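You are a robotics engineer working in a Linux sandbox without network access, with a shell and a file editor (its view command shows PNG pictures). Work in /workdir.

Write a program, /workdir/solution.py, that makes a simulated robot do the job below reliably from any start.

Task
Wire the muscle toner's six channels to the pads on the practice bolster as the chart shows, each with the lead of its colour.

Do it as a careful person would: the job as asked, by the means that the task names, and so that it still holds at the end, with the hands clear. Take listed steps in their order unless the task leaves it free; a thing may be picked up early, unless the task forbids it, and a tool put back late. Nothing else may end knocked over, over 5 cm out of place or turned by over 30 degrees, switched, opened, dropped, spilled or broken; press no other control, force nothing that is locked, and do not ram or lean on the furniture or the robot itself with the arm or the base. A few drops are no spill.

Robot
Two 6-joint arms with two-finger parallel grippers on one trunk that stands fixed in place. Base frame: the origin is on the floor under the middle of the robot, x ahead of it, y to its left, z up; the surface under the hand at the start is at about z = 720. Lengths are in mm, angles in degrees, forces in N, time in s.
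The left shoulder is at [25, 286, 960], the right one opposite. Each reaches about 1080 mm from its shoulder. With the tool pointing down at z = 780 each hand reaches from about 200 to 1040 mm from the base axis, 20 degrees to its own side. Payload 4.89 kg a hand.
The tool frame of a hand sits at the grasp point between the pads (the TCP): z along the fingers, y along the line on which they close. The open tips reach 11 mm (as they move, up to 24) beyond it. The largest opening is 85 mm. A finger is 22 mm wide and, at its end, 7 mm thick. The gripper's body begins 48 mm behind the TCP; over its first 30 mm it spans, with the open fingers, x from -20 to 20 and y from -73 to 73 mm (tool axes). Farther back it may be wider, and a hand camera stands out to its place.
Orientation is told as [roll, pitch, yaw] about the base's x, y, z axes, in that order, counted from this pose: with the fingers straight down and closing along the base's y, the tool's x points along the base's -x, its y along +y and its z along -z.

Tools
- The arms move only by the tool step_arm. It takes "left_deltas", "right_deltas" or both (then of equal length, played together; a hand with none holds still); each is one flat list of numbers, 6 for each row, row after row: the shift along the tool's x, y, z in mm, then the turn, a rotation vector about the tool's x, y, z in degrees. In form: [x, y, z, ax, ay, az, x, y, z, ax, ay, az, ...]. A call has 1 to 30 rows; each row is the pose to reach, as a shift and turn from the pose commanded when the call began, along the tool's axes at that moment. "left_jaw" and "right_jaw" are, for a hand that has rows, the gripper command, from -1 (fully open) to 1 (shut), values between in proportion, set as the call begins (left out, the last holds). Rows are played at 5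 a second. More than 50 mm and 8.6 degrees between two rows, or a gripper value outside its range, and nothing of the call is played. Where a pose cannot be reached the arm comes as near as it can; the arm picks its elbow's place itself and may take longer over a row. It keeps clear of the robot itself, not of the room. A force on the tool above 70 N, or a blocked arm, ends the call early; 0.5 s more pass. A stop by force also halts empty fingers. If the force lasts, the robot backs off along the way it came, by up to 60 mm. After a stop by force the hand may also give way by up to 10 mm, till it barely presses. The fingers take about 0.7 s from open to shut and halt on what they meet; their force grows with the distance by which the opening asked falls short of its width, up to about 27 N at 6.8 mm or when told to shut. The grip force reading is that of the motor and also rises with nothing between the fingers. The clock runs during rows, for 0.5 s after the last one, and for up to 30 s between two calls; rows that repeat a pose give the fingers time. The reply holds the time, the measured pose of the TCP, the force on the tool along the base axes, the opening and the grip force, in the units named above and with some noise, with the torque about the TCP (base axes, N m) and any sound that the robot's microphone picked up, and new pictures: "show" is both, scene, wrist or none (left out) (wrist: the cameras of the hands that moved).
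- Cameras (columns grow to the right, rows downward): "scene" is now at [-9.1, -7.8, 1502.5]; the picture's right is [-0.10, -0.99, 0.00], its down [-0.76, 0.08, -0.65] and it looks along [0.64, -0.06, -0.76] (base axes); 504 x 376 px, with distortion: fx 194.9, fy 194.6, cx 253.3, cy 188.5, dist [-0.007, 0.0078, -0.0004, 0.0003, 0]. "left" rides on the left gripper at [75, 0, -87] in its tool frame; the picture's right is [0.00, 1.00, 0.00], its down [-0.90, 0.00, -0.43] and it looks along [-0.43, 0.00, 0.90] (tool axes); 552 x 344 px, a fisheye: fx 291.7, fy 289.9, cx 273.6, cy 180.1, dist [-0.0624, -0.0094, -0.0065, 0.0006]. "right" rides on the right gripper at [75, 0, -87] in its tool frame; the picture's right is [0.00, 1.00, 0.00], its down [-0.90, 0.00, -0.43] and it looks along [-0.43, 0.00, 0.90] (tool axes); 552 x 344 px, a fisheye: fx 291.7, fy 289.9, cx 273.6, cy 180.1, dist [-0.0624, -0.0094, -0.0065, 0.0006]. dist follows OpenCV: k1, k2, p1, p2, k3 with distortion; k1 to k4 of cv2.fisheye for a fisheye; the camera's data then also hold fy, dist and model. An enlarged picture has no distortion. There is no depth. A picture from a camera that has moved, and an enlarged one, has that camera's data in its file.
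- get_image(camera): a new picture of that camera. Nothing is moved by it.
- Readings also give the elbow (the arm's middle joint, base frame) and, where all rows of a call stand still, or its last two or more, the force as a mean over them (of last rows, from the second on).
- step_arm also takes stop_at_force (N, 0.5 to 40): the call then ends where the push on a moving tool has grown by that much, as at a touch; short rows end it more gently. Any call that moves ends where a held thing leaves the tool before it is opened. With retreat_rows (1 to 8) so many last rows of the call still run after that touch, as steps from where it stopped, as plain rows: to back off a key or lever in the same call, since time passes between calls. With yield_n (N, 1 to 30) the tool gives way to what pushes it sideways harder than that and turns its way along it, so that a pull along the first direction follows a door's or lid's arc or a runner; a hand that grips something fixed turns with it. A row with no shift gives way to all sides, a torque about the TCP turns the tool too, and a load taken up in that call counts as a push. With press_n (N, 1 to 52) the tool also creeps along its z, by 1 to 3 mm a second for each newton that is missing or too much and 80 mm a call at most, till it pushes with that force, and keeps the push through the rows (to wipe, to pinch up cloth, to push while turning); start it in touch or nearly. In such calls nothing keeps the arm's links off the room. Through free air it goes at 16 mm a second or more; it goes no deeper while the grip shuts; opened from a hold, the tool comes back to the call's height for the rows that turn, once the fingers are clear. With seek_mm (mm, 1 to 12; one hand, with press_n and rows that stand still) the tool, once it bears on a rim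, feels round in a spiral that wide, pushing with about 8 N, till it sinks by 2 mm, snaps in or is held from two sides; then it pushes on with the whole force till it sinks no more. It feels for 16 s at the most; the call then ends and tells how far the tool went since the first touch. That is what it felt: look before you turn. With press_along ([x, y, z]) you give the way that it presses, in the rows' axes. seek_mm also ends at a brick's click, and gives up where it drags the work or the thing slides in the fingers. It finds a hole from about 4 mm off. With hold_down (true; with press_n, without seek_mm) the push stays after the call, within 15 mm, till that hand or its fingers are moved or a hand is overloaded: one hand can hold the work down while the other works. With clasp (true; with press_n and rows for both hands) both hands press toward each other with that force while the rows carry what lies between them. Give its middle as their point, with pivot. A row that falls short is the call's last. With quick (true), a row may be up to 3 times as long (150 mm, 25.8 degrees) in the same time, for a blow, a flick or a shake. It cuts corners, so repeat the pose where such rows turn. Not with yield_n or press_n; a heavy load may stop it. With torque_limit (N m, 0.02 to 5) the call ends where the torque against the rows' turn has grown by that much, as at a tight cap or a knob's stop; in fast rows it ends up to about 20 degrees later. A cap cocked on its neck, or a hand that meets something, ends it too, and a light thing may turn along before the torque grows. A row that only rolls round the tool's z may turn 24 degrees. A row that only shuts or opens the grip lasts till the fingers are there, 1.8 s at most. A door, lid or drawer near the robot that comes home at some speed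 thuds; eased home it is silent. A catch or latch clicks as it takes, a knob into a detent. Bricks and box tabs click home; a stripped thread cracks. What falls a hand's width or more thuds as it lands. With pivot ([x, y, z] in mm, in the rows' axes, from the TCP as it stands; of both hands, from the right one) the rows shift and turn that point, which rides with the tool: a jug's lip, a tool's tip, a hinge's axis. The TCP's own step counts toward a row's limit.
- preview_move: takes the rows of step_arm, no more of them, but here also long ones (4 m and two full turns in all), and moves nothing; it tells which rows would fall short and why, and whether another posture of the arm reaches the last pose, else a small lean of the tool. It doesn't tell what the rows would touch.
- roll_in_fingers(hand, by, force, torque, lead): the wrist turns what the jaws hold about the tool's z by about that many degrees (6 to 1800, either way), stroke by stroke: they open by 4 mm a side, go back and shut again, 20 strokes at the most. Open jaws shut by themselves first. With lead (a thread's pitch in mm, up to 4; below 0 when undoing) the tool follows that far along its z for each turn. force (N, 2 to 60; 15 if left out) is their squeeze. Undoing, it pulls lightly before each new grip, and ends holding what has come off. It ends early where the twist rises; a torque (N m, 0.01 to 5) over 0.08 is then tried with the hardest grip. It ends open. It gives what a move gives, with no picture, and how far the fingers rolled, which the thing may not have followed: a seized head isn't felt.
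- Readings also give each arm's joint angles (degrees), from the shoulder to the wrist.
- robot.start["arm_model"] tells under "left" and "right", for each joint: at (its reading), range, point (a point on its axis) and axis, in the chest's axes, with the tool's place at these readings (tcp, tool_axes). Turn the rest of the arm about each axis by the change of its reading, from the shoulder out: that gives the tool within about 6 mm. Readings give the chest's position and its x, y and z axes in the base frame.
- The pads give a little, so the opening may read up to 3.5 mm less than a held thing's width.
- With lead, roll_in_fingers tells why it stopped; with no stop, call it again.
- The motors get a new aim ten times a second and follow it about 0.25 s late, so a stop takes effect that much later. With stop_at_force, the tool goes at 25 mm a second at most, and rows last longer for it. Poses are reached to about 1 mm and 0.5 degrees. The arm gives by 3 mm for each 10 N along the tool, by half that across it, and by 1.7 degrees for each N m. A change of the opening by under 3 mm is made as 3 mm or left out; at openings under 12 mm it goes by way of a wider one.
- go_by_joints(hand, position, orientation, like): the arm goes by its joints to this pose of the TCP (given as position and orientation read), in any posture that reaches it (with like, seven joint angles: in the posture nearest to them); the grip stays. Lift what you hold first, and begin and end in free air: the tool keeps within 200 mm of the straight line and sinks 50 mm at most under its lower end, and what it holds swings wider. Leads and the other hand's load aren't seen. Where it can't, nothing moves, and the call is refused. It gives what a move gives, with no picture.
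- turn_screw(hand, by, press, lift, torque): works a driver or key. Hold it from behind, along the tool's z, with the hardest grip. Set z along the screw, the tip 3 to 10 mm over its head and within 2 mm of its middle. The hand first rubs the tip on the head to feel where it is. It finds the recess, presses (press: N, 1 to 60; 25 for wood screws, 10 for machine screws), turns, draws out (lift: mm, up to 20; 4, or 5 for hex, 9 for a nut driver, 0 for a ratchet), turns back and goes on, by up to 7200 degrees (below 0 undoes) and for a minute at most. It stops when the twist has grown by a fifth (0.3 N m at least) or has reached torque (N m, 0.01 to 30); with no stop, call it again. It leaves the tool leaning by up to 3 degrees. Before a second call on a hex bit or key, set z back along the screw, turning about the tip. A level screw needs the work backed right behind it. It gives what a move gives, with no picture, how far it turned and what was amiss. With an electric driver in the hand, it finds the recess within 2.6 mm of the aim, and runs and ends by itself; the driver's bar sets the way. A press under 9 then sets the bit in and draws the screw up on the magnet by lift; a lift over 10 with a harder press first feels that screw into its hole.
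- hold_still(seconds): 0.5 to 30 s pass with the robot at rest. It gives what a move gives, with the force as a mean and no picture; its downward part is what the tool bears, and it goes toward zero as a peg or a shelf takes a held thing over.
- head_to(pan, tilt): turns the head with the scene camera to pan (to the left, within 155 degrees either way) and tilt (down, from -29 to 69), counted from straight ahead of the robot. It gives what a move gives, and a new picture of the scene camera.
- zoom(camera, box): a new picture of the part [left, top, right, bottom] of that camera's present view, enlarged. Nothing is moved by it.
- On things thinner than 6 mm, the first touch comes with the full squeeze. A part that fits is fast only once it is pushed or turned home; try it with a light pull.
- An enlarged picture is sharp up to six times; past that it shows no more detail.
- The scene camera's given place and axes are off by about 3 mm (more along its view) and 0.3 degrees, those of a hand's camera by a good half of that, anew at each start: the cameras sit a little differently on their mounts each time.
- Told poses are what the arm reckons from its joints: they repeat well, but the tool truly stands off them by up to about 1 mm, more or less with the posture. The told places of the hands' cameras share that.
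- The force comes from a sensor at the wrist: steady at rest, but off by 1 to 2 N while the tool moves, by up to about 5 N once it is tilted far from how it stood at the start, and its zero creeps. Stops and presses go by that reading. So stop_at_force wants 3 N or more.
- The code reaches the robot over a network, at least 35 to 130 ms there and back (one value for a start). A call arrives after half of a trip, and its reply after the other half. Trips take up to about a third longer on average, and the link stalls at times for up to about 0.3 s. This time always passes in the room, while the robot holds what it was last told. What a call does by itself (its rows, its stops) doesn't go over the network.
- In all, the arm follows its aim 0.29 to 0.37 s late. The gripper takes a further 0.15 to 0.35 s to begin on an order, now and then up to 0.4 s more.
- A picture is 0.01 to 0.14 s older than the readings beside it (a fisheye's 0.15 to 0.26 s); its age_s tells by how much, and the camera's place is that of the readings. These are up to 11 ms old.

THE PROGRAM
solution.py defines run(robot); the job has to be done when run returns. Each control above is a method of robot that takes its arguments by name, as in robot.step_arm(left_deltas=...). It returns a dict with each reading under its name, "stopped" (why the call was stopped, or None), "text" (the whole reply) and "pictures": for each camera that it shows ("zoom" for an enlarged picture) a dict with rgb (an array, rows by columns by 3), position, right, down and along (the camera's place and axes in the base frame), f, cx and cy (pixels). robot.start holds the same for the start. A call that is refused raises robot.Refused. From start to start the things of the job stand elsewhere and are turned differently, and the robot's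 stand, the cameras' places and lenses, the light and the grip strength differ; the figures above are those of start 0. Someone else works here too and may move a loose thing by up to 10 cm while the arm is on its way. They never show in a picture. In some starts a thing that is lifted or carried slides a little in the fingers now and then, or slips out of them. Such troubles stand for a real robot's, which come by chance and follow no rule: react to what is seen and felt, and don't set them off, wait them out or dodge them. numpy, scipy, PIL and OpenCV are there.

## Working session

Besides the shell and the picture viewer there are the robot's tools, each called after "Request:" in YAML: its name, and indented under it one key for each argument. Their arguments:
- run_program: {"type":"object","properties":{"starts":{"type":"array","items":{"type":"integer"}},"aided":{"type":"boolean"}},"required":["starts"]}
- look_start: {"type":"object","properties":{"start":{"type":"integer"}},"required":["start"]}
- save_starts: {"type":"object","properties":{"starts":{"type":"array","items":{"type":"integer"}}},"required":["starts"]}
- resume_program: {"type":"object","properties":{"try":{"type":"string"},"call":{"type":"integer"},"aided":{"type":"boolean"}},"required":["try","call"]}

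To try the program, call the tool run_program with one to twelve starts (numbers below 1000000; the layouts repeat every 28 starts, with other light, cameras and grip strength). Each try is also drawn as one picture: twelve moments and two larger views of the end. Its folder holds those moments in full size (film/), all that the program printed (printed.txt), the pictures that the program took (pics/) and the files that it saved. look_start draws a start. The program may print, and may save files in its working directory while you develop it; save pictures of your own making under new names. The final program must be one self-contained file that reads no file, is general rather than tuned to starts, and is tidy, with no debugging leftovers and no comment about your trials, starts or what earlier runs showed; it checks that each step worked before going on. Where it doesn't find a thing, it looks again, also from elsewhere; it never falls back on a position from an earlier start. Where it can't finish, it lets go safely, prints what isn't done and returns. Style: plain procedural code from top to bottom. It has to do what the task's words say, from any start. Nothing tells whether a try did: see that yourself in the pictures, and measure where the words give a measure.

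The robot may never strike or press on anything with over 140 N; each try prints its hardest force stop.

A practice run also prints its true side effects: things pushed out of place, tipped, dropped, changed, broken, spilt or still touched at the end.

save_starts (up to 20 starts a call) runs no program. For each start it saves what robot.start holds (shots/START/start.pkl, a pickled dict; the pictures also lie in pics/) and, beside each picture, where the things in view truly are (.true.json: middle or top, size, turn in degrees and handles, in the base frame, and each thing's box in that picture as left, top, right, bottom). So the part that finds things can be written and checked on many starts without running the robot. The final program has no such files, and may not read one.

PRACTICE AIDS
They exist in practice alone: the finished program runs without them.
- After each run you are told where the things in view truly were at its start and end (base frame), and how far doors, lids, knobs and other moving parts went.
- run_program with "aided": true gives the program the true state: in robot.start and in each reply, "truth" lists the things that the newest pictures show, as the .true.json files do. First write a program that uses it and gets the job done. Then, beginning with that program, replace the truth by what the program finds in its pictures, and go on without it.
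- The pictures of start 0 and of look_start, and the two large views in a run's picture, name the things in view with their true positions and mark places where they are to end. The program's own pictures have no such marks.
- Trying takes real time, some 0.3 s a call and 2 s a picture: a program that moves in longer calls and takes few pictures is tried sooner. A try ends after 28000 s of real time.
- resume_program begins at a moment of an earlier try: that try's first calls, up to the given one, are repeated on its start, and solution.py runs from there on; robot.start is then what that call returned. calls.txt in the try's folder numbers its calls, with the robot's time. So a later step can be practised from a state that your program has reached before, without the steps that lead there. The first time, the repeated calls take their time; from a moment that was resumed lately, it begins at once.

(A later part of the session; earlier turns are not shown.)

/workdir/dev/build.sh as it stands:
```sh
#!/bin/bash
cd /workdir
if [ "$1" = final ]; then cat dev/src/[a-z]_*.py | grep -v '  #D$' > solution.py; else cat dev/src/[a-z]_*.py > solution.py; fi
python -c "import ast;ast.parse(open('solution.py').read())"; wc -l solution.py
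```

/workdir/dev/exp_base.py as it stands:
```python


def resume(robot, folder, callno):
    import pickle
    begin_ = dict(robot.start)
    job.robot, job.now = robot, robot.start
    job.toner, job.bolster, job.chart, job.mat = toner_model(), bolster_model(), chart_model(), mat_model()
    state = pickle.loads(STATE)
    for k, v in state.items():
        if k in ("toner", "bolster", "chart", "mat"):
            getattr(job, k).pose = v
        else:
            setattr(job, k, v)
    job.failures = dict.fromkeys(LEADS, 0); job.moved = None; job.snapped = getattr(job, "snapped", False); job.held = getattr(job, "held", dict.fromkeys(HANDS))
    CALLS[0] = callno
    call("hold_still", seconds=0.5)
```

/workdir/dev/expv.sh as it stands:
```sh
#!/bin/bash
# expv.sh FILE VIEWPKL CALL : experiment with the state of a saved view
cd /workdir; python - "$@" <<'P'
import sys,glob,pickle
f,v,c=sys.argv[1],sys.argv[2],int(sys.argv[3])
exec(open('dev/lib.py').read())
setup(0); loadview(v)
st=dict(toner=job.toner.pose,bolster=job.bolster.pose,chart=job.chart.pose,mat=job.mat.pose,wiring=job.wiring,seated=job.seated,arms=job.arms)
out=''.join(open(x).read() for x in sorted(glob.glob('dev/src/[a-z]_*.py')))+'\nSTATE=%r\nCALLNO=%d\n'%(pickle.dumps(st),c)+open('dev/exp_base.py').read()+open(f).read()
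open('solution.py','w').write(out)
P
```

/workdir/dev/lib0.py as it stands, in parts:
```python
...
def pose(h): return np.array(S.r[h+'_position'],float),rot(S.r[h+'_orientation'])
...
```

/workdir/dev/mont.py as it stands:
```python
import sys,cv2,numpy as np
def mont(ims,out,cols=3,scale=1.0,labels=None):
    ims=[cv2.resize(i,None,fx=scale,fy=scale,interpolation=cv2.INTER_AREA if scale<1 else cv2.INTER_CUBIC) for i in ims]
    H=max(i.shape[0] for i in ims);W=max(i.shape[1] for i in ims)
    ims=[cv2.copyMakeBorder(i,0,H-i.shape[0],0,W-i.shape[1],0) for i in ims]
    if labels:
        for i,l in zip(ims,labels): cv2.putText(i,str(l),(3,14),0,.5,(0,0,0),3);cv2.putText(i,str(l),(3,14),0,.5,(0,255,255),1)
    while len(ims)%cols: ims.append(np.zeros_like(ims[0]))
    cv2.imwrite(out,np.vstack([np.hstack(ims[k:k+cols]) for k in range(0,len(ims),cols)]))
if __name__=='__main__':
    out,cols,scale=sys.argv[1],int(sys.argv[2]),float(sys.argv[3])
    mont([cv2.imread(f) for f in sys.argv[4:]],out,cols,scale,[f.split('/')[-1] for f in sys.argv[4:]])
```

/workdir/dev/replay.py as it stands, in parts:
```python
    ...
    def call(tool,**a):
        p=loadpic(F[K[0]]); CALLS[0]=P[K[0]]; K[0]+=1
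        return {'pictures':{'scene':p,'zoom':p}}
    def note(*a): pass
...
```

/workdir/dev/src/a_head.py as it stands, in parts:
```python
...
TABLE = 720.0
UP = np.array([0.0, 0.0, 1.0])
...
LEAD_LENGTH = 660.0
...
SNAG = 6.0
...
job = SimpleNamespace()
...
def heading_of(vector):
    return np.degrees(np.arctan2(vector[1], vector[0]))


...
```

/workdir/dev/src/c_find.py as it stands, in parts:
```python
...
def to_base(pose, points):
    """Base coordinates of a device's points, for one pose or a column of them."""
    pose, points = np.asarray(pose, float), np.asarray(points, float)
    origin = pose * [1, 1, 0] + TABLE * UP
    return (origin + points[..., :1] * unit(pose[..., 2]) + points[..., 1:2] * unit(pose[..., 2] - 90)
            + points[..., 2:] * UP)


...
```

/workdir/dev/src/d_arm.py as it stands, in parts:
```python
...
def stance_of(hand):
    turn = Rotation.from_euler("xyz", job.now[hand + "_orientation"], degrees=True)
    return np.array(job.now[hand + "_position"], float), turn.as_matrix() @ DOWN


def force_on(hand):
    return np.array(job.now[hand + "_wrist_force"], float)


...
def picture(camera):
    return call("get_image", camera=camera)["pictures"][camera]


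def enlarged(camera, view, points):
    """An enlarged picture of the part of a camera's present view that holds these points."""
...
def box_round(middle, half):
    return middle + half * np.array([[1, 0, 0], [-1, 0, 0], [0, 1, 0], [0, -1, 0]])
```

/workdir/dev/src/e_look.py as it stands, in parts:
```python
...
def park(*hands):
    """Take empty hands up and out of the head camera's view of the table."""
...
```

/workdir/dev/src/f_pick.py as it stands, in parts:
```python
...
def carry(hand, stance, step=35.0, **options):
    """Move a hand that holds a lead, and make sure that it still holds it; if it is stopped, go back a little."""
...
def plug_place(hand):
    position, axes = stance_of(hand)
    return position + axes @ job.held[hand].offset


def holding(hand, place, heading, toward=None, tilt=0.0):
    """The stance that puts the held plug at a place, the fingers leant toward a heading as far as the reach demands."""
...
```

```bash
cd /workdir && cat > dev/e22.py <<'EOF'
def snap():
    v = picture("scene")
    enlarged("scene", v, np.vstack([box_round(to_base(job.mat.pose, (270, 440, z)), 300) for z in (0, 250)]))
def run(robot):
    resume(robot, "", CALLNO)
    p, ax = stance_of("left")
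    job.held = {"left": SimpleNamespace(colour="orange", heading=heading_of(-ax[:, 0]), offset=np.array([-5., 0, 19]), thickness=10), "right": None}
    note("R", stance_of("right")[0], force_on("right"), "L", p)
    snap()
    heading = job.held["left"].heading
    here = plug_place("left") * (1, 1, 0) + TABLE * UP
    out = to_base(job.bolster.pose, (-70, 260, 0))
    for place, turned in ((out + 100 * UP, heading), (out + 280 * UP, heading), (out + 450 * UP, heading), (out + (LEAD_LENGTH + 10) * UP, job.toner.pose[2] + 90)):
        carry("left", holding("left", place, turned), rest=0, stop_at_force=SNAG)
        snap()
    park("right")
    call("hold_still", seconds=3)
    snap()
EOF
dev/expv.sh dev/e22.py runs/053_start24/view_143.pkl 160
```

```text
(no output)
```

Request:
resume_program:
  try: "053_start24"
  call: 160

```text
start 24: the program ran to its end; ended at 405 s after 21 calls; force stops 0; side effects: toner orange lead a is still touched; picture: runs/056_start24/film.png
truly, at the start (base frame, mm): red toner lead middle [675.0, -347.0, 722.0]; red toner plug middle [543.0, -196.0, 726.0], turned 44.0 degrees; red toner plug middle [569.0, -253.0, 726.0], turned 44.0 degrees; blue toner lead middle [605.0, -317.0, 726.0]; blue toner plug middle [433.0, -228.0, 726.0], turned 67.0 degrees; blue toner plug middle [480.0, -271.0, 726.0], turned 67.0 degrees; yellow toner lead middle [751.0, -316.0, 722.0]; yellow toner plug middle [614.0, -168.0, 726.0], turned 49.0 degrees; yellow toner plug middle [644.0, -223.0, 726.0], turned 49.0 degrees; green toner lead middle [707.0, -507.0, 727.0]; green toner plug middle [538.0, -409.0, 728.0], turned 46.0 degrees; green toner plug middle [578.0, -446.0, 726.0], turned 64.0 degrees; purple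 toner lead middle [712.0, -339.0, 722.0]; purple toner plug middle [576.0, -190.0, 726.0], turned 45.0 degrees; purple toner plug middle [604.0, -247.0, 726.0], turned 45.0 degrees; orange toner lead middle [678.0, -437.0, 723.0]
truly, at the end (base frame, mm): red toner lead middle [675.0, -347.0, 723.0]; red toner plug middle [543.0, -196.0, 726.0], turned 44.0 degrees; red toner plug middle [569.0, -254.0, 726.0], turned 44.0 degrees; blue toner lead middle [602.0, -320.0, 725.0]; blue toner plug middle [433.0, -227.0, 726.0], turned 67.0 degrees; blue toner plug middle [460.0, -297.0, 726.0], turned 79.0 degrees; yellow toner lead middle [751.0, -316.0, 722.0]; yellow toner plug middle [614.0, -168.0, 726.0], turned 49.0 degrees; yellow toner plug middle [644.0, -223.0, 726.0], turned 49.0 degrees; green toner lead middle [710.0, 207.0, 735.0]; green toner plug middle [709.0, 97.0, 776.0], turned -131.0 degrees; purple toner lead middle [712.0, -339.0, 722.0]; purple toner plug middle [576.0, -190.0, 726.0], turned 45.0 degrees; purple toner plug middle [604.0, -247.0, 726.0], turned 45.0 degrees; orange toner lead middle [419.0, -143.0, 1110.0]; orange toner plug middle [464.0, -101.0, 1390.0], turned 124.0 degrees
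```

Request:
resume_program:
  try: "053_start24"
  call: 54

```text
start 24: the program ran to its end; ended at 157 s after 21 calls; force stops 0; side effects: toner green lead a is still touched; picture: runs/057_start24/film.png
truly, at the start (base frame, mm): red toner lead middle [675.0, -347.0, 722.0]; red toner plug middle [543.0, -196.0, 726.0], turned 44.0 degrees; red toner plug middle [569.0, -253.0, 726.0], turned 44.0 degrees; blue toner lead middle [605.0, -317.0, 726.0]; blue toner plug middle [433.0, -228.0, 726.0], turned 67.0 degrees; blue toner plug middle [480.0, -271.0, 726.0], turned 67.0 degrees; yellow toner lead middle [751.0, -316.0, 722.0]; yellow toner plug middle [614.0, -168.0, 726.0], turned 49.0 degrees; yellow toner plug middle [644.0, -223.0, 726.0], turned 49.0 degrees; green toner lead middle [707.0, -507.0, 727.0]; green toner plug middle [538.0, -409.0, 728.0], turned 46.0 degrees; green toner plug middle [578.0, -446.0, 726.0], turned 64.0 degrees; purple toner lead middle [712.0, -339.0, 722.0]; purple toner plug middle [576.0, -190.0, 726.0], turned 45.0 degrees; purple toner plug middle [604.0, -247.0, 726.0], turned 45.0 degrees; orange toner lead middle [678.0, -437.0, 723.0]
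truly, at the end (base frame, mm): red toner lead middle [675.0, -347.0, 722.0]; red toner plug middle [543.0, -196.0, 726.0], turned 44.0 degrees; red toner plug middle [569.0, -254.0, 726.0], turned 44.0 degrees; blue toner lead middle [582.0, -315.0, 726.0]; blue toner plug middle [421.0, -226.0, 726.0], turned 79.0 degrees; blue toner plug middle [463.0, -255.0, 726.0], turned 60.0 degrees; yellow toner lead middle [751.0, -316.0, 722.0]; yellow toner plug middle [614.0, -168.0, 726.0], turned 49.0 degrees; yellow toner plug middle [644.0, -223.0, 726.0], turned 49.0 degrees; green toner lead middle [422.0, -145.0, 1113.0]; green toner plug middle [457.0, -107.0, 1390.0], turned -45.0 degrees; green toner plug middle [423.0, -128.0, 796.0], turned 114.0 degrees; purple toner lead middle [713.0, -338.0, 722.0]; purple toner plug middle [576.0, -190.0, 726.0], turned 45.0 degrees; purple toner plug middle [604.0, -247.0, 726.0], turned 45.0 degrees; orange toner lead middle [629.0, -506.0, 652.0]
```

```bash
cd /workdir && python dev/mont.py v/a.png 4 1.0 $(ls runs/056_start24/pics/*_zoom.png) $(ls runs/057_start24/pics/*_zoom.png)
```

```text
(no output)
```

View /workdir/v/a.png

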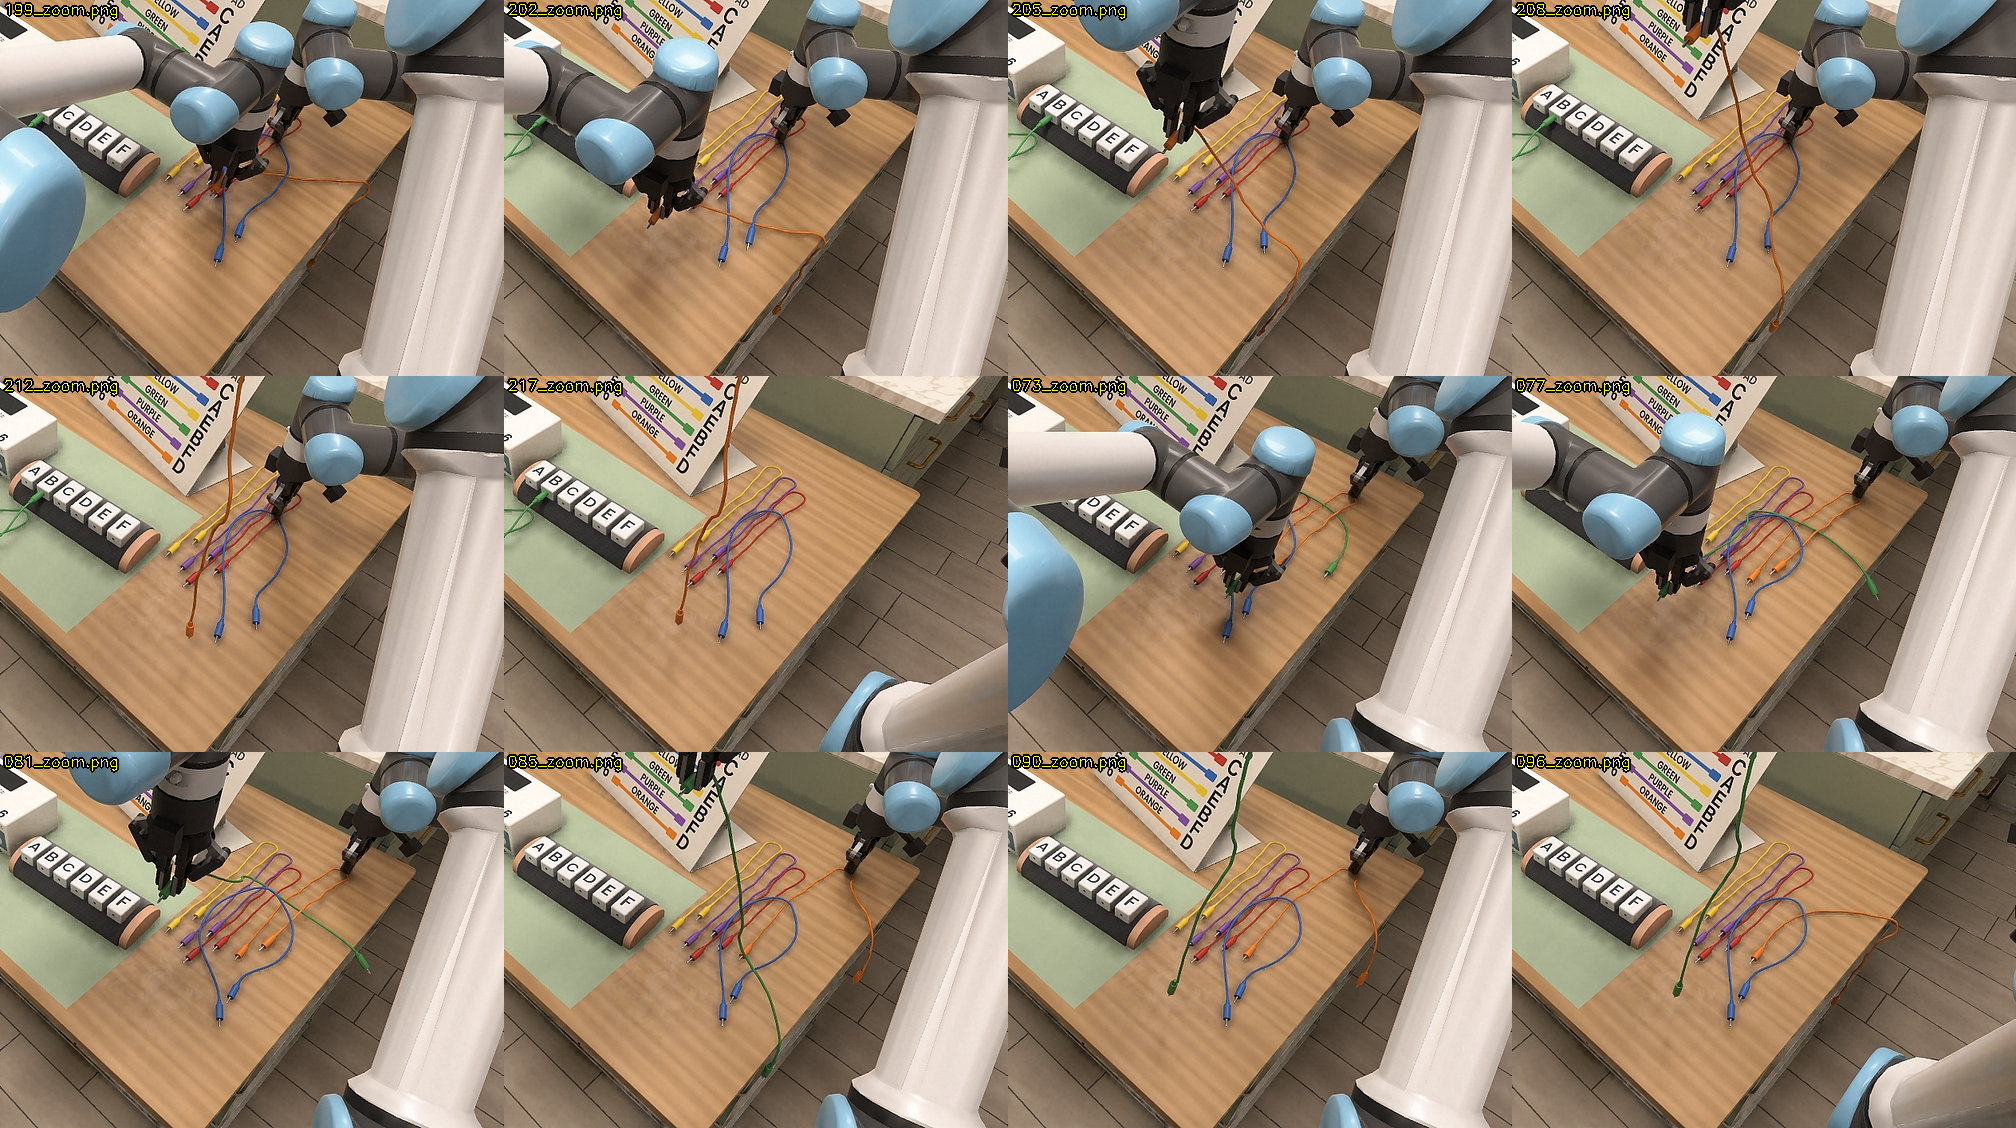

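```bash
cd /workdir && dev/expv.sh dev/e22.py runs/048_start44/view_130.pkl 146 2>&1 | tail -1; ls runs/048_start44/view_* runs/052_start46/view_* runs/051_start59/view_* | tr '\n' ' '; grep -A6 "#143 PIN at" runs/048_start44/log.txt | cut -c1-120;  grep -A6 "#239 PIN at" runs/052_start46/log.txt | cut -c1-120;  grep -A6 "#205 PIN at" runs/051_start59/log.txt | cut -c1-120
```

```text
runs/048_start44/view_027.pkl runs/048_start44/view_089.pkl runs/048_start44/view_130.pkl runs/048_start44/view_187.pkl runs/048_start44/view_231.pkl runs/048_start44/view_284.pkl runs/048_start44/view_328.pkl runs/048_start44/view_380.pkl runs/048_start44/view_438.pkl runs/048_start44/view_499.pkl runs/048_start44/view_544.pkl runs/048_start44/view_601.pkl runs/048_start44/view_640.pkl runs/051_start59/view_012.pkl runs/051_start59/view_073.pkl runs/051_start59/view_116.pkl runs/051_start59/view_139.pkl runs/051_start59/view_167.pkl runs/051_start59/view_192.pkl runs/051_start59/view_249.pkl runs/051_start59/view_291.pkl runs/051_start59/view_318.pkl runs/051_start59/view_340.pkl runs/051_start59/view_404.pkl runs/051_start59/view_437.pkl runs/051_start59/view_478.pkl runs/051_start59/view_539.pkl runs/051_start59/view_586.pkl runs/051_start59/view_641.pkl runs/051_start59/view_687.pkl runs/051_start59/view_712.pkl runs/051_start59/view_767.pkl runs/051_start59/view_811.pkl runs/052_start46/view_012.pkl runs/052_start46/view_076.pkl runs/052_start46/view_118.pkl runs/052_start46/view_181.pkl runs/052_start46/view_226.pkl runs/052_start46/view_289.pkl runs/052_start46/view_333.pkl runs/052_start46/view_388.pkl runs/052_start46/view_430.pkl runs/052_start46/view_490.pkl runs/052_start46/view_534.pkl runs/052_start46/view_589.pkl runs/052_start46/view_631.pkl 318#143 PIN at [5.0, -5.5, 0.0]
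320#144   move right [629.0, -212.0, 762.0] off [0.3, -0.5, 0.1] [-0.0, -0.0, 45.0] F [0.4, -0.3, 0.4] w 0.0 j7 -37.5 
322#145   shift right [-0.0, -0.0, -28.0] at [629.0, -212.5, 748.1] F [-0.3, -0.6, 1.9] w 0.0 stopped in row 5 (right ha
322#145 touch [0.3, -0.3, 1.1]
324#146   shift right [0.0, 0.0, 0.0] at [628.9, -212.7, 747.3] F [-3.1, -1.2, 12.5] w 0.0 
330#147   move left [556.0, -58.0, 859.0] off [0.1, 0.5, 0.1] [0.0, 0.0, 155.0] F [0.2, -0.5, -0.1] w 12.0 j7 -172.2 
344#148   move left [556.0, -58.0, 1189.0] off [0.0, -0.9, -0.3] [-0.0, -0.0, 155.0] F [0.7, -0.4, -0.5] w 12.0 j7 -171.
515#239 PIN at [4.0, -2.0, 0.0]
517#240   move right [617.0, -270.0, 762.0] off [-1.0, 0.4, 0.2] [-0.0, -0.0, 45.0] F [0.9, 0.1, 0.1] w 0.0 j7 -43.6 
519#241   shift right [-0.0, -0.0, -28.0] at [616.7, -269.9, 747.9] F [0.6, -0.6, 1.1] w 0.0 stopped in row 5 (right han
519#241 touch [-0.5, 0.6, 0.9]
521#242   shift right [0.0, 0.0, 0.0] at [616.6, -269.7, 747.3] F [-2.3, -0.9, 12.2] w 0.0 
526#243   move left [534.0, -119.0, 859.0] off [-0.2, 0.4, -0.3] [0.0, 0.0, 150.0] F [0.2, -0.7, -0.8] w 12.0 j7 -172.0 
540#244   move left [534.0, -119.0, 1189.0] off [-0.2, -0.5, 0.4] [0.0, 0.0, 150.0] F [0.4, 0.0, -0.5] w 12.0 j7 -171.9 
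448#205 PIN at [5.5, -2.0, 0.0]
451#206   move right [807.0, -367.0, 762.0] off [0.5, 0.4, -0.5] [0.0, -0.0, 45.0] F [0.1, 0.4, 0.8] w 0.0 j7 -51.2 
452#207   shift right [-0.0, -0.0, -28.0] at [808.0, -366.8, 750.8] F [0.3, -0.6, 2.7] w 0.0 stopped in row 5 (right han
452#207 touch [0.7, 0.4, 3.8]
454#208   shift right [0.0, 0.0, 0.0] at [808.5, -366.8, 749.3] F [-2.7, -0.1, 12.8] w 0.0 
460#209   move left [623.0, -212.0, 859.0] off [-0.2, -0.6, 0.0] [0.0, 0.0, 149.0] F [-0.2, -0.4, -0.4] w 12.0 j7 -171.9
474#210   move left [620.0, -208.0, 1190.0] off [1.3, -0.6, -1.1] [5.0, 14.0, 150.0] F [-0.4, -0.7, -0.5] w 12.0 j7 -172
```

Request:
resume_program:
  try: "048_start44"
  call: 146

```text
start 44: the program ran to its end; ended at 373 s after 21 calls; force stops 1, the hardest at 70 N; side effects: toner blue lead a on the floor; toner blue lead b on the floor; toner green lead a is still touched; picture: runs/058_start44/film.png
truly, at the start (base frame, mm): red toner lead middle [700.0, 17.0, 722.0]; red toner plug middle [503.0, 58.0, 726.0], turned 81.0 degrees; red toner plug middle [559.0, 27.0, 726.0], turned 81.0 degrees; blue toner lead middle [648.0, -248.0, 723.0]; blue toner plug middle [519.0, -92.0, 726.0], turned 44.0 degrees; blue toner plug middle [549.0, -150.0, 726.0], turned 45.0 degrees; yellow toner lead middle [799.0, -153.0, 723.0]; yellow toner plug middle [664.0, -3.0, 726.0], turned 44.0 degrees; yellow toner plug middle [691.0, -63.0, 726.0], turned 41.0 degrees; green toner lead middle [621.0, -260.0, 723.0]; green toner plug middle [466.0, -139.0, 726.0], turned 57.0 degrees; green toner plug middle [495.0, -186.0, 726.0], turned 54.0 degrees; purple toner lead middle [811.0, -207.0, 723.0]; purple toner plug middle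 [652.0, -76.0, 726.0], turned 53.0 degrees; purple toner plug middle [697.0, -136.0, 726.0], turned 38.0 degrees; orange toner lead middle [732.0, -241.0, 722.0]
truly, at the end (base frame, mm): red toner lead middle [785.0, 424.0, 734.0]; red toner plug middle [1012.0, 488.0, 756.0], turned -132.0 degrees; red toner plug middle [699.0, 259.0, 776.0], turned -136.0 degrees; blue toner lead middle [519.0, -367.0, 3.0]; blue toner plug middle [359.0, -466.0, 6.0], turned 138.0 degrees; blue toner plug middle [425.0, -229.0, 6.0], turned 38.0 degrees; yellow toner lead middle [799.0, -153.0, 723.0]; yellow toner plug middle [664.0, -3.0, 726.0], turned 44.0 degrees; yellow toner plug middle [691.0, -62.0, 726.0], turned 41.0 degrees; green toner lead middle [411.0, 76.0, 1111.0]; green toner plug middle [460.0, 111.0, 1390.0], turned -43.0 degrees; green toner plug middle [411.0, 83.0, 794.0], turned 69.0 degrees; purple toner lead middle [811.0, -207.0, 723.0]; purple toner plug middle [653.0, -76.0, 726.0], turned 54.0 degrees; purple toner plug middle [697.0, -136.0, 726.0], turned 38.0 degrees; orange toner lead middle [732.0, -241.0, 722.0]
```

```bash
cd /workdir && dev/expv.sh dev/e22.py runs/052_start46/view_226.pkl 242
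```

```text
(no output)
```

Request:
resume_program:
  try: "052_start46"
  call: 242

```text
start 46: the program ran to its end; ended at 568 s after 21 calls; force stops 0; side effects: toner green lead a is still touched; picture: runs/059_start46/film.png
truly, at the start (base frame, mm): red toner lead middle [717.0, -263.0, 722.0]; red toner plug middle [581.0, -114.0, 726.0], turned 45.0 degrees; red toner plug middle [609.0, -172.0, 726.0], turned 45.0 degrees; blue toner lead middle [655.0, -323.0, 723.0]; blue toner plug middle [519.0, -172.0, 726.0], turned 47.0 degrees; blue toner plug middle [550.0, -232.0, 727.0], turned 43.0 degrees; yellow toner lead middle [785.0, -199.0, 723.0]; yellow toner plug middle [645.0, -52.0, 726.0], turned 44.0 degrees; yellow toner plug middle [675.0, -112.0, 726.0], turned 49.0 degrees; green toner lead middle [624.0, -300.0, 724.0]; green toner plug middle [463.0, -180.0, 726.0], turned 53.0 degrees; green toner plug middle [498.0, -232.0, 726.0], turned 54.0 degrees; purple toner lead middle [763.0, -211.0, 725.0]; purple toner plug middle [599.0, -94.0, 726.0], turned -128.0 degrees; purple toner plug middle [635.0, -154.0, 728.0], turned -111.0 degrees; orange toner lead middle [687.0, -293.0, 722.0]
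truly, at the end (base frame, mm): red toner lead middle [789.0, 386.0, 734.0]; red toner plug middle [1000.0, 474.0, 756.0], turned -139.0 degrees; red toner plug middle [711.0, 178.0, 776.0], turned -135.0 degrees; blue toner lead middle [534.0, -271.0, 720.0]; blue toner plug middle [520.0, -171.0, 726.0], turned 42.0 degrees; blue toner plug middle [545.0, -103.0, 727.0], turned -5.0 degrees; yellow toner lead middle [785.0, -199.0, 723.0]; yellow toner plug middle [645.0, -52.0, 726.0], turned 44.0 degrees; yellow toner plug middle [675.0, -112.0, 726.0], turned 49.0 degrees; green toner lead middle [417.0, -21.0, 1109.0]; green toner plug middle [465.0, 20.0, 1390.0], turned -49.0 degrees; green toner plug middle [409.0, -21.0, 791.0], turned 113.0 degrees; purple toner lead middle [763.0, -210.0, 725.0]; purple toner plug middle [600.0, -93.0, 726.0], turned -129.0 degrees; purple toner plug middle [636.0, -150.0, 727.0], turned -114.0 degrees; orange toner lead middle [674.0, 277.0, 735.0]
```

```bash
cd /workdir && dev/expv.sh dev/e22.py runs/051_start59/view_192.pkl 208
```

```text
(no output)
```

Request:
resume_program:
  try: "051_start59"
  call: 208

```text
start 59: the program ran to its end; ended at 502 s after 21 calls; force stops 0; side effects: toner red lead a is still touched; picture: runs/060_start59/film.png
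truly, at the start (base frame, mm): red toner lead middle [802.0, -453.0, 723.0]; red toner plug middle [642.0, -334.0, 726.0], turned 52.0 degrees; red toner plug middle [678.0, -383.0, 726.0], turned 58.0 degrees; blue toner lead middle [755.0, -476.0, 724.0]; blue toner plug middle [565.0, -411.0, 726.0], turned 69.0 degrees; blue toner plug middle [618.0, -441.0, 727.0], turned 65.0 degrees; yellow toner lead middle [866.0, -331.0, 724.0]; yellow toner plug middle [683.0, -255.0, 726.0], turned 72.0 degrees; yellow toner plug middle [734.0, -293.0, 726.0], turned 72.0 degrees; green toner lead middle [634.0, -417.0, 722.0]; green toner plug middle [486.0, -282.0, 726.0], turned 51.0 degrees; green toner plug middle [517.0, -336.0, 726.0], turned 51.0 degrees; purple toner lead middle [702.0, -275.0, 723.0]; purple toner plug middle [551.0, -147.0, 726.0], turned 53.0 degrees; purple toner plug middle [586.0, -200.0, 726.0], turned 53.0 degrees; orange toner lead middle [727.0, -384.0, 724.0]
truly, at the end (base frame, mm): red toner lead middle [433.0, -169.0, 1111.0]; red toner plug middle [473.0, -120.0, 1388.0], turned -47.0 degrees; red toner plug middle [426.0, -166.0, 792.0], turned 129.0 degrees; blue toner lead middle [524.0, -407.0, 660.0]; blue toner plug middle [450.0, -298.0, 726.0], turned 179.0 degrees; blue toner plug middle [528.0, -475.0, 423.0], turned 68.0 degrees; yellow toner lead middle [865.0, -329.0, 724.0]; yellow toner plug middle [683.0, -255.0, 726.0], turned 73.0 degrees; yellow toner plug middle [731.0, -292.0, 726.0], turned 73.0 degrees; green toner lead middle [756.0, 180.0, 736.0]; green toner plug middle [917.0, 229.0, 756.0], turned -137.0 degrees; green toner plug middle [748.0, 66.0, 776.0], turned -137.0 degrees; purple toner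 lead middle [703.0, -274.0, 723.0]; purple toner plug middle [552.0, -147.0, 726.0], turned 53.0 degrees; purple toner plug middle [585.0, -200.0, 726.0], turned 53.0 degrees; orange toner lead middle [718.0, -382.0, 724.0]
```

```bash
cd /workdir && dev/build.sh final; python dev/mont.py v/a.png 5 0.8 $(for r in runs/058* runs/059* runs/060*; do ls $r/pics/*_zoom.png | sed 5d; done)
```

```text
1461 solution.py
```

View /workdir/v/a.png

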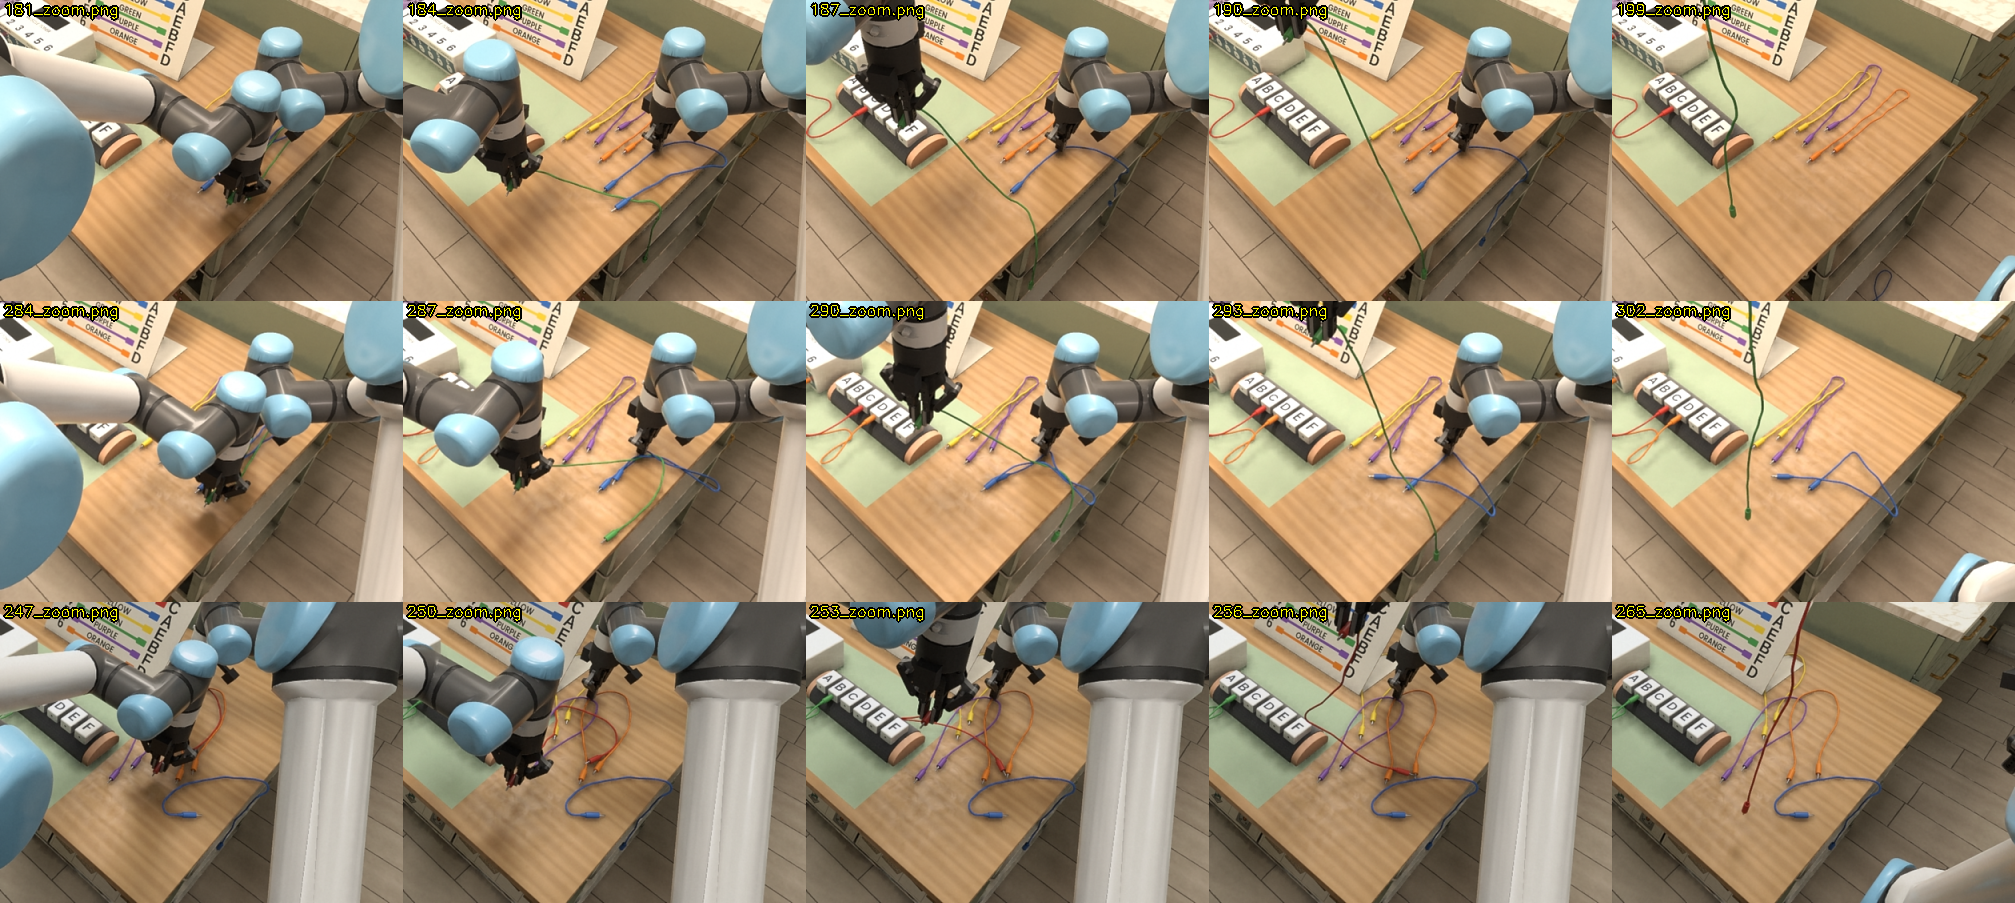

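```bash
cd /workdir && ls dev dev/src && wc -l dev/src/* && diff solution.py dev/final_v1.py | head -5; cat dev/build.sh
```

```text
dev:
build.sh
col.py
devs.pkl
e1.py
e10.py
e11.py
e12.py
e13.py
e14.py
e15.py
e16.py
e17.py
e18.py
e19.py
e2.py
e20.py
e21.py
e22.py
e3.py
e4.py
e5.py
e6.py
e7.py
e8.py
e9.py
e_task_v1b.py
exp.sh
exp0.sh
exp_base.py
expv.sh
final_v1.py
firstviews.pkl
geo.py
heaps.py
hv.py
kin.py
lg.sh
lib.py
lib0.py
mont.py
pushes.py
replay.py
src
src_v1
src_v2
src_v3
src_v4
src_v5
src_v6
src_v7
stats.py
sub.py
t_c24.py
t_cal.py
t_cg2.py
t_chart.py
t_chart2.py
t_chartgap.py
t_col.py
t_dev.py
t_edge.py
t_far.py
t_fit.py
t_fit2.py
t_front.py
t_hold.py
t_hold2.py
t_hook.py
t_land.py
t_lay.py
t_mat.py
t_n.py
t_nb.py
t_or.py
t_or2.py
t_order.py
t_pin.py
t_pin2.py
t_plug.py
t_push.py
t_reach.py
t_sw.py
t_tilt.py
t_top.py
t_v.py
tilt_rows.pkl
tv.py
x.py
x1.py
z.py

dev/src:
a_head.py
b_pic.py
c_find.py
d_arm.py
e_look.py
f_pick.py
g_plug.py
h_run.py
   85 dev/src/a_head.py
  111 dev/src/b_pic.py
  209 dev/src/c_find.py
  170 dev/src/d_arm.py
  202 dev/src/e_look.py
  248 dev/src/f_pick.py
  299 dev/src/g_plug.py
  194 dev/src/h_run.py
 1518 total
#!/bin/bash
cd /workdir
if [ "$1" = final ]; then cat dev/src/[a-z]_*.py | grep -v '  #D$' > solution.py; else cat dev/src/[a-z]_*.py > solution.py; fi
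python -c "import ast;ast.parse(open('solution.py').read())"; wc -l solution.py
```

```bash
cd /workdir && cat dev/src/h_run.py
```

```text
# ---------------------------------------------------------------- the job

def lies_in_front(colour, width):
    """Whether a stretch of a lead lies in a strip of this width before the bolster, where the next leads are laid."""
    lane = to_base(job.bolster.pose, grid(np.array([-85, 0, 0]), (0, 1, 0), (1, 0, 0), width, 150, 2.0))
    return sample(job.view, core_of(job.masks[colour]), lane).sum() > 50


def can_reach(plug):
    return plug is not None and any(can_take(hand, plug) for hand in HANDS)


def urgency(colour):
    """A loose lead right before the bolster comes first, then a half-wired one, then one along the front or just moved."""
    if seated_in(colour):
        return 65
    return 20 * (colour == job.moved or lies_in_front(colour, 760)) + 57 * lies_in_front(colour, 300)


def difficulty(plug):
    if not can_reach(plug):
        return 15
    awkward = not can_take("left", plug) or grasp_stance(plug)[1][2, 2] > -0.99
    return 30 * clutter(job.view, job.masks, plug) + 3 * awkward + to_device(job.mat, plug.place)[0] / 100 - 4 * plug.score


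def next_lead():
    """The colour to work on next and its best plug, if one is seen; None if nothing is left to try.

    Of equally urgent leads, those are preferred that lie on top and cross one other at the most.
    The last pads wait for the first sockets, whose leads end just before those pads when they are laid out.
    """
    shared, costs = overlaps(), {}
    colours = [colour for colour in LEADS if len(seated_in(colour)) < 2 and job.failures[colour] < ATTEMPTS]
    for colour in colours:
        tangle = min(len(pieces(colour)), 5) + min(sorted(shared[colour].values())[-2] / 100, 10)
        hindrance = sum(5 * max(job.wiring[colour][1] - job.wiring[other][0] - 2, 0) for other in colours if other != colour)
        costs[colour] = tangle + hindrance + job.failures[colour] * (4 if urgency(colour) else 8) - urgency(colour)
    for p in job.plugs:  #D
        if p.colour in costs: note("  plug", p.colour, to_device(job.bolster, p.place)[:2].round(), p.heading, "score", p.score, "clutter", clutter(job.view, job.masks, p), "pieces", len(pieces(p.colour)), "take", [can_take(h, p) for h in HANDS], "cost", costs[p.colour], difficulty(p))  #D
    choices = [(colour, plug) for colour in colours for plug in [p for p in job.plugs if p.colour == colour] or [None]]
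    return min(choices, key=lambda choice: costs[choice[0]] + difficulty(choice[1]), default=None)


def lay_out(colour):
    """Trail the held lead up to the toner, until its other plug comes to lie between the bolster and the table's edge."""
    lane, middle = 72, to_base(job.bolster.pose, (-40, 170, 0))
    by_the_pads = to_base(job.bolster.pose, grid(np.array([20, 130, 0]), (0, 1, 0), (1, 0, 0), 200, 160, 2.0))
    for change in (25, 15, 10, 0):
        trail(colour, lane)
        approach(job.toner)
        carry("left", before(job.toner, 25, 35), step=15, rest=8, stop_at_force=2 * SNAG)
        pic = enlarged("scene", picture("scene"), box_round(middle, 260))
        masks = lead_masks(pic)
        tails = loose_plugs(pic, masks, colour, middle, 500, 1.2)[:1]
        note("TAIL", colour, *[np.r_[to_device(job.bolster, t.place)[:2], room_to_edge(t.place), room_round(t.place), 10 * t.score].round() for t in tails], sample(pic, core_of(masks[colour]), by_the_pads).sum())  #D
        if not change or any(room_round(tail.place) > 33 and room_to_edge(tail.place) > 18 for tail in tails):
            return
        lane += change if sample(pic, core_of(masks[colour]), by_the_pads).sum() > 20 else -change
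        carry("left", before(job.toner, 70, 90), rest=0)


def connect(plug):
    """Plug in one end of a lead, the toner's first.

    A plug that only the right hand reaches, or that comes up with another cord, is just moved to a better place.
    """
    hand = "left" if can_take("left", plug) else "right"
    device = job.bolster if (plug.colour, "toner") in job.seated else job.toner
    if not pick(hand, plug) or hand == "right":
        put_down(hand, clear_spot(plug.place + 100 * unit(plug.heading), plug.colour), job.held[hand].heading)
        return
    if seated_in(plug.colour):
        lifted = plug_place("left") + 100 * UP + 20 * unit(heading_of(seat(*seated_in(plug.colour), plug.colour) - plug.place))
        carry("left", holding("left", lifted, plug.heading), rest=0, stop_at_force=SNAG)
        carry("left", before(device, 70, 90), rest=0, stop_at_force=SNAG)
    else:
        pin_neighbour()
        shot("pin")  #D
        hoist()
        lay_out(plug.colour)
    plug_in(device)


def work_on(colour, plug):
    """Bring a lead one step further by its plug.

    Where that is hidden, hemmed in or keeps failing, the lead is laid out anew or moved by its cord.
    """
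    plug = plug or search(colour)
    if can_reach(plug) and job.failures[colour] % 3 < 2:
        connect(plug)
    elif (colour, "toner") in job.seated and job.failures[colour] % 4 < 3:
        unplug(colour)
        lay_out(colour)
        plug_in(job.toner)
    else:
        draw_out(colour, plug)


def lay_aside(hand):
    """Put a held plug down so that its cord stays stretched out on the table."""
    colour = job.held[hand].colour
    park(*(other for other in HANDS if not job.held[other]))
    if seated_in(colour):
        put_down(hand, clear_spot(to_base(job.bolster.pose, (-80, 230, 0)), colour), job.bolster.pose[2] - 90)
    else:
        put_down(hand, clear_spot(plug_place(hand), colour), job.toner.pose[2] + 90)


def back_out():
    """After a step has failed, take the hands off the devices and lay down what is held."""
    if job.held["left"] and room_round(plug_place("left")) < 50:
        shift("left", 30 * unit(heading_of(stance_of("left")[1][:, 0])), rows=3, rest=0, stop_at_force=2 * SNAG)
        shift("left", 70 * UP, rows=3, rest=0, stop_at_force=SNAG)
    if not job.held["right"] and stance_of("right")[1][2, 2] > -0.7 and stance_of("right")[0][2] < TABLE + 160:
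        lift_off("right")
    for hand in HANDS:
        try:
            if job.held[hand]:
                lay_aside(hand)
        except (Trouble, job.robot.Refused):
            if job.held[hand]:
                drop = plug_place(hand)[2] - TABLE - 10
                shift(hand, -drop * UP, rows=int(abs(drop) / 25) + 1, rest=0, stop_at_force=4)
        if job.held[hand] or opening(hand) < 9 or stance_of(hand)[0][2] < TABLE + 100:
            let_go(hand)


def begin(robot):
    job.robot, job.now = robot, robot.start
    job.arms = {hand: arm_model(hand) for hand in HANDS}
    job.toner, job.bolster, job.chart, job.mat = toner_model(), bolster_model(), chart_model(), mat_model()
    job.held, job.failures = dict.fromkeys(HANDS), dict.fromkeys(LEADS, 0)
    job.wiring, job.seated, job.moved, job.snapped = None, set(), None, False


def bring_toner_within_reach():
    """Draw the toner toward the right hand, by a little only, if that hand could not hold it where it stands."""
    places = []
    for _ in range(3):
        axes = tool_axes(job.toner.pose[2], 10 * unit(job.toner.pose[2]))
        travel({"left": (to_base(job.toner.pose, (-50, 20, 135)), axes)}, jaws={"left": 12}, rest=2)
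        if refit(job.toner):
            places.append(job.toner.pose[:2])
            by = min(toner_out_of_reach() + 4, 34 - length(places[-1] - places[0]))
            note("DRAW", toner_out_of_reach(), by)  #D
            if by < 5:
                return
            draw_toner(by)


def attempt(step, *arguments):
    """Take a step, and back out of it if it fails; tells whether it has worked."""
    try:
        step(*arguments)
        return True
    except (Trouble, job.robot.Refused) as trouble:
        note("TROUBLE", step.__name__, str(trouble))  #D
        print(f"Setback: {trouble}.")
        picture("scene")  #D
        back_out()
        return False


def wire_up():
    """Work lead by lead. A round that seats no plug counts against its lead, until that has had its attempts."""
    park(*HANDS)
    survey()
    if not job.seated and not holding_down(job.toner, 126, -20):
        attempt(bring_toner_within_reach)
        park("left")
    look_over_table()
    while choice := next_lead():
        if len(job.seated) >= 2 * NLEADS: break  #D
        (colour, plug), seated = choice, len(job.seated)
        job.moved = colour if attempt(work_on, colour, plug) else None
        park(*HANDS)
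        look_over_table()
        job.failures[colour] += len(job.seated) <= seated


def report():
    missing = [f"the {colour} lead is not in the {name}" for colour in LEADS for name in ("toner", "bolster")
               if (colour, name) not in job.seated]
    print(f"Not done: {'; '.join(missing)}." if missing else "All six channels are wired as the chart shows.")


def run(robot):
    begin(robot)
    for _ in range(3):
        if attempt(wire_up):
            break
    report()
```

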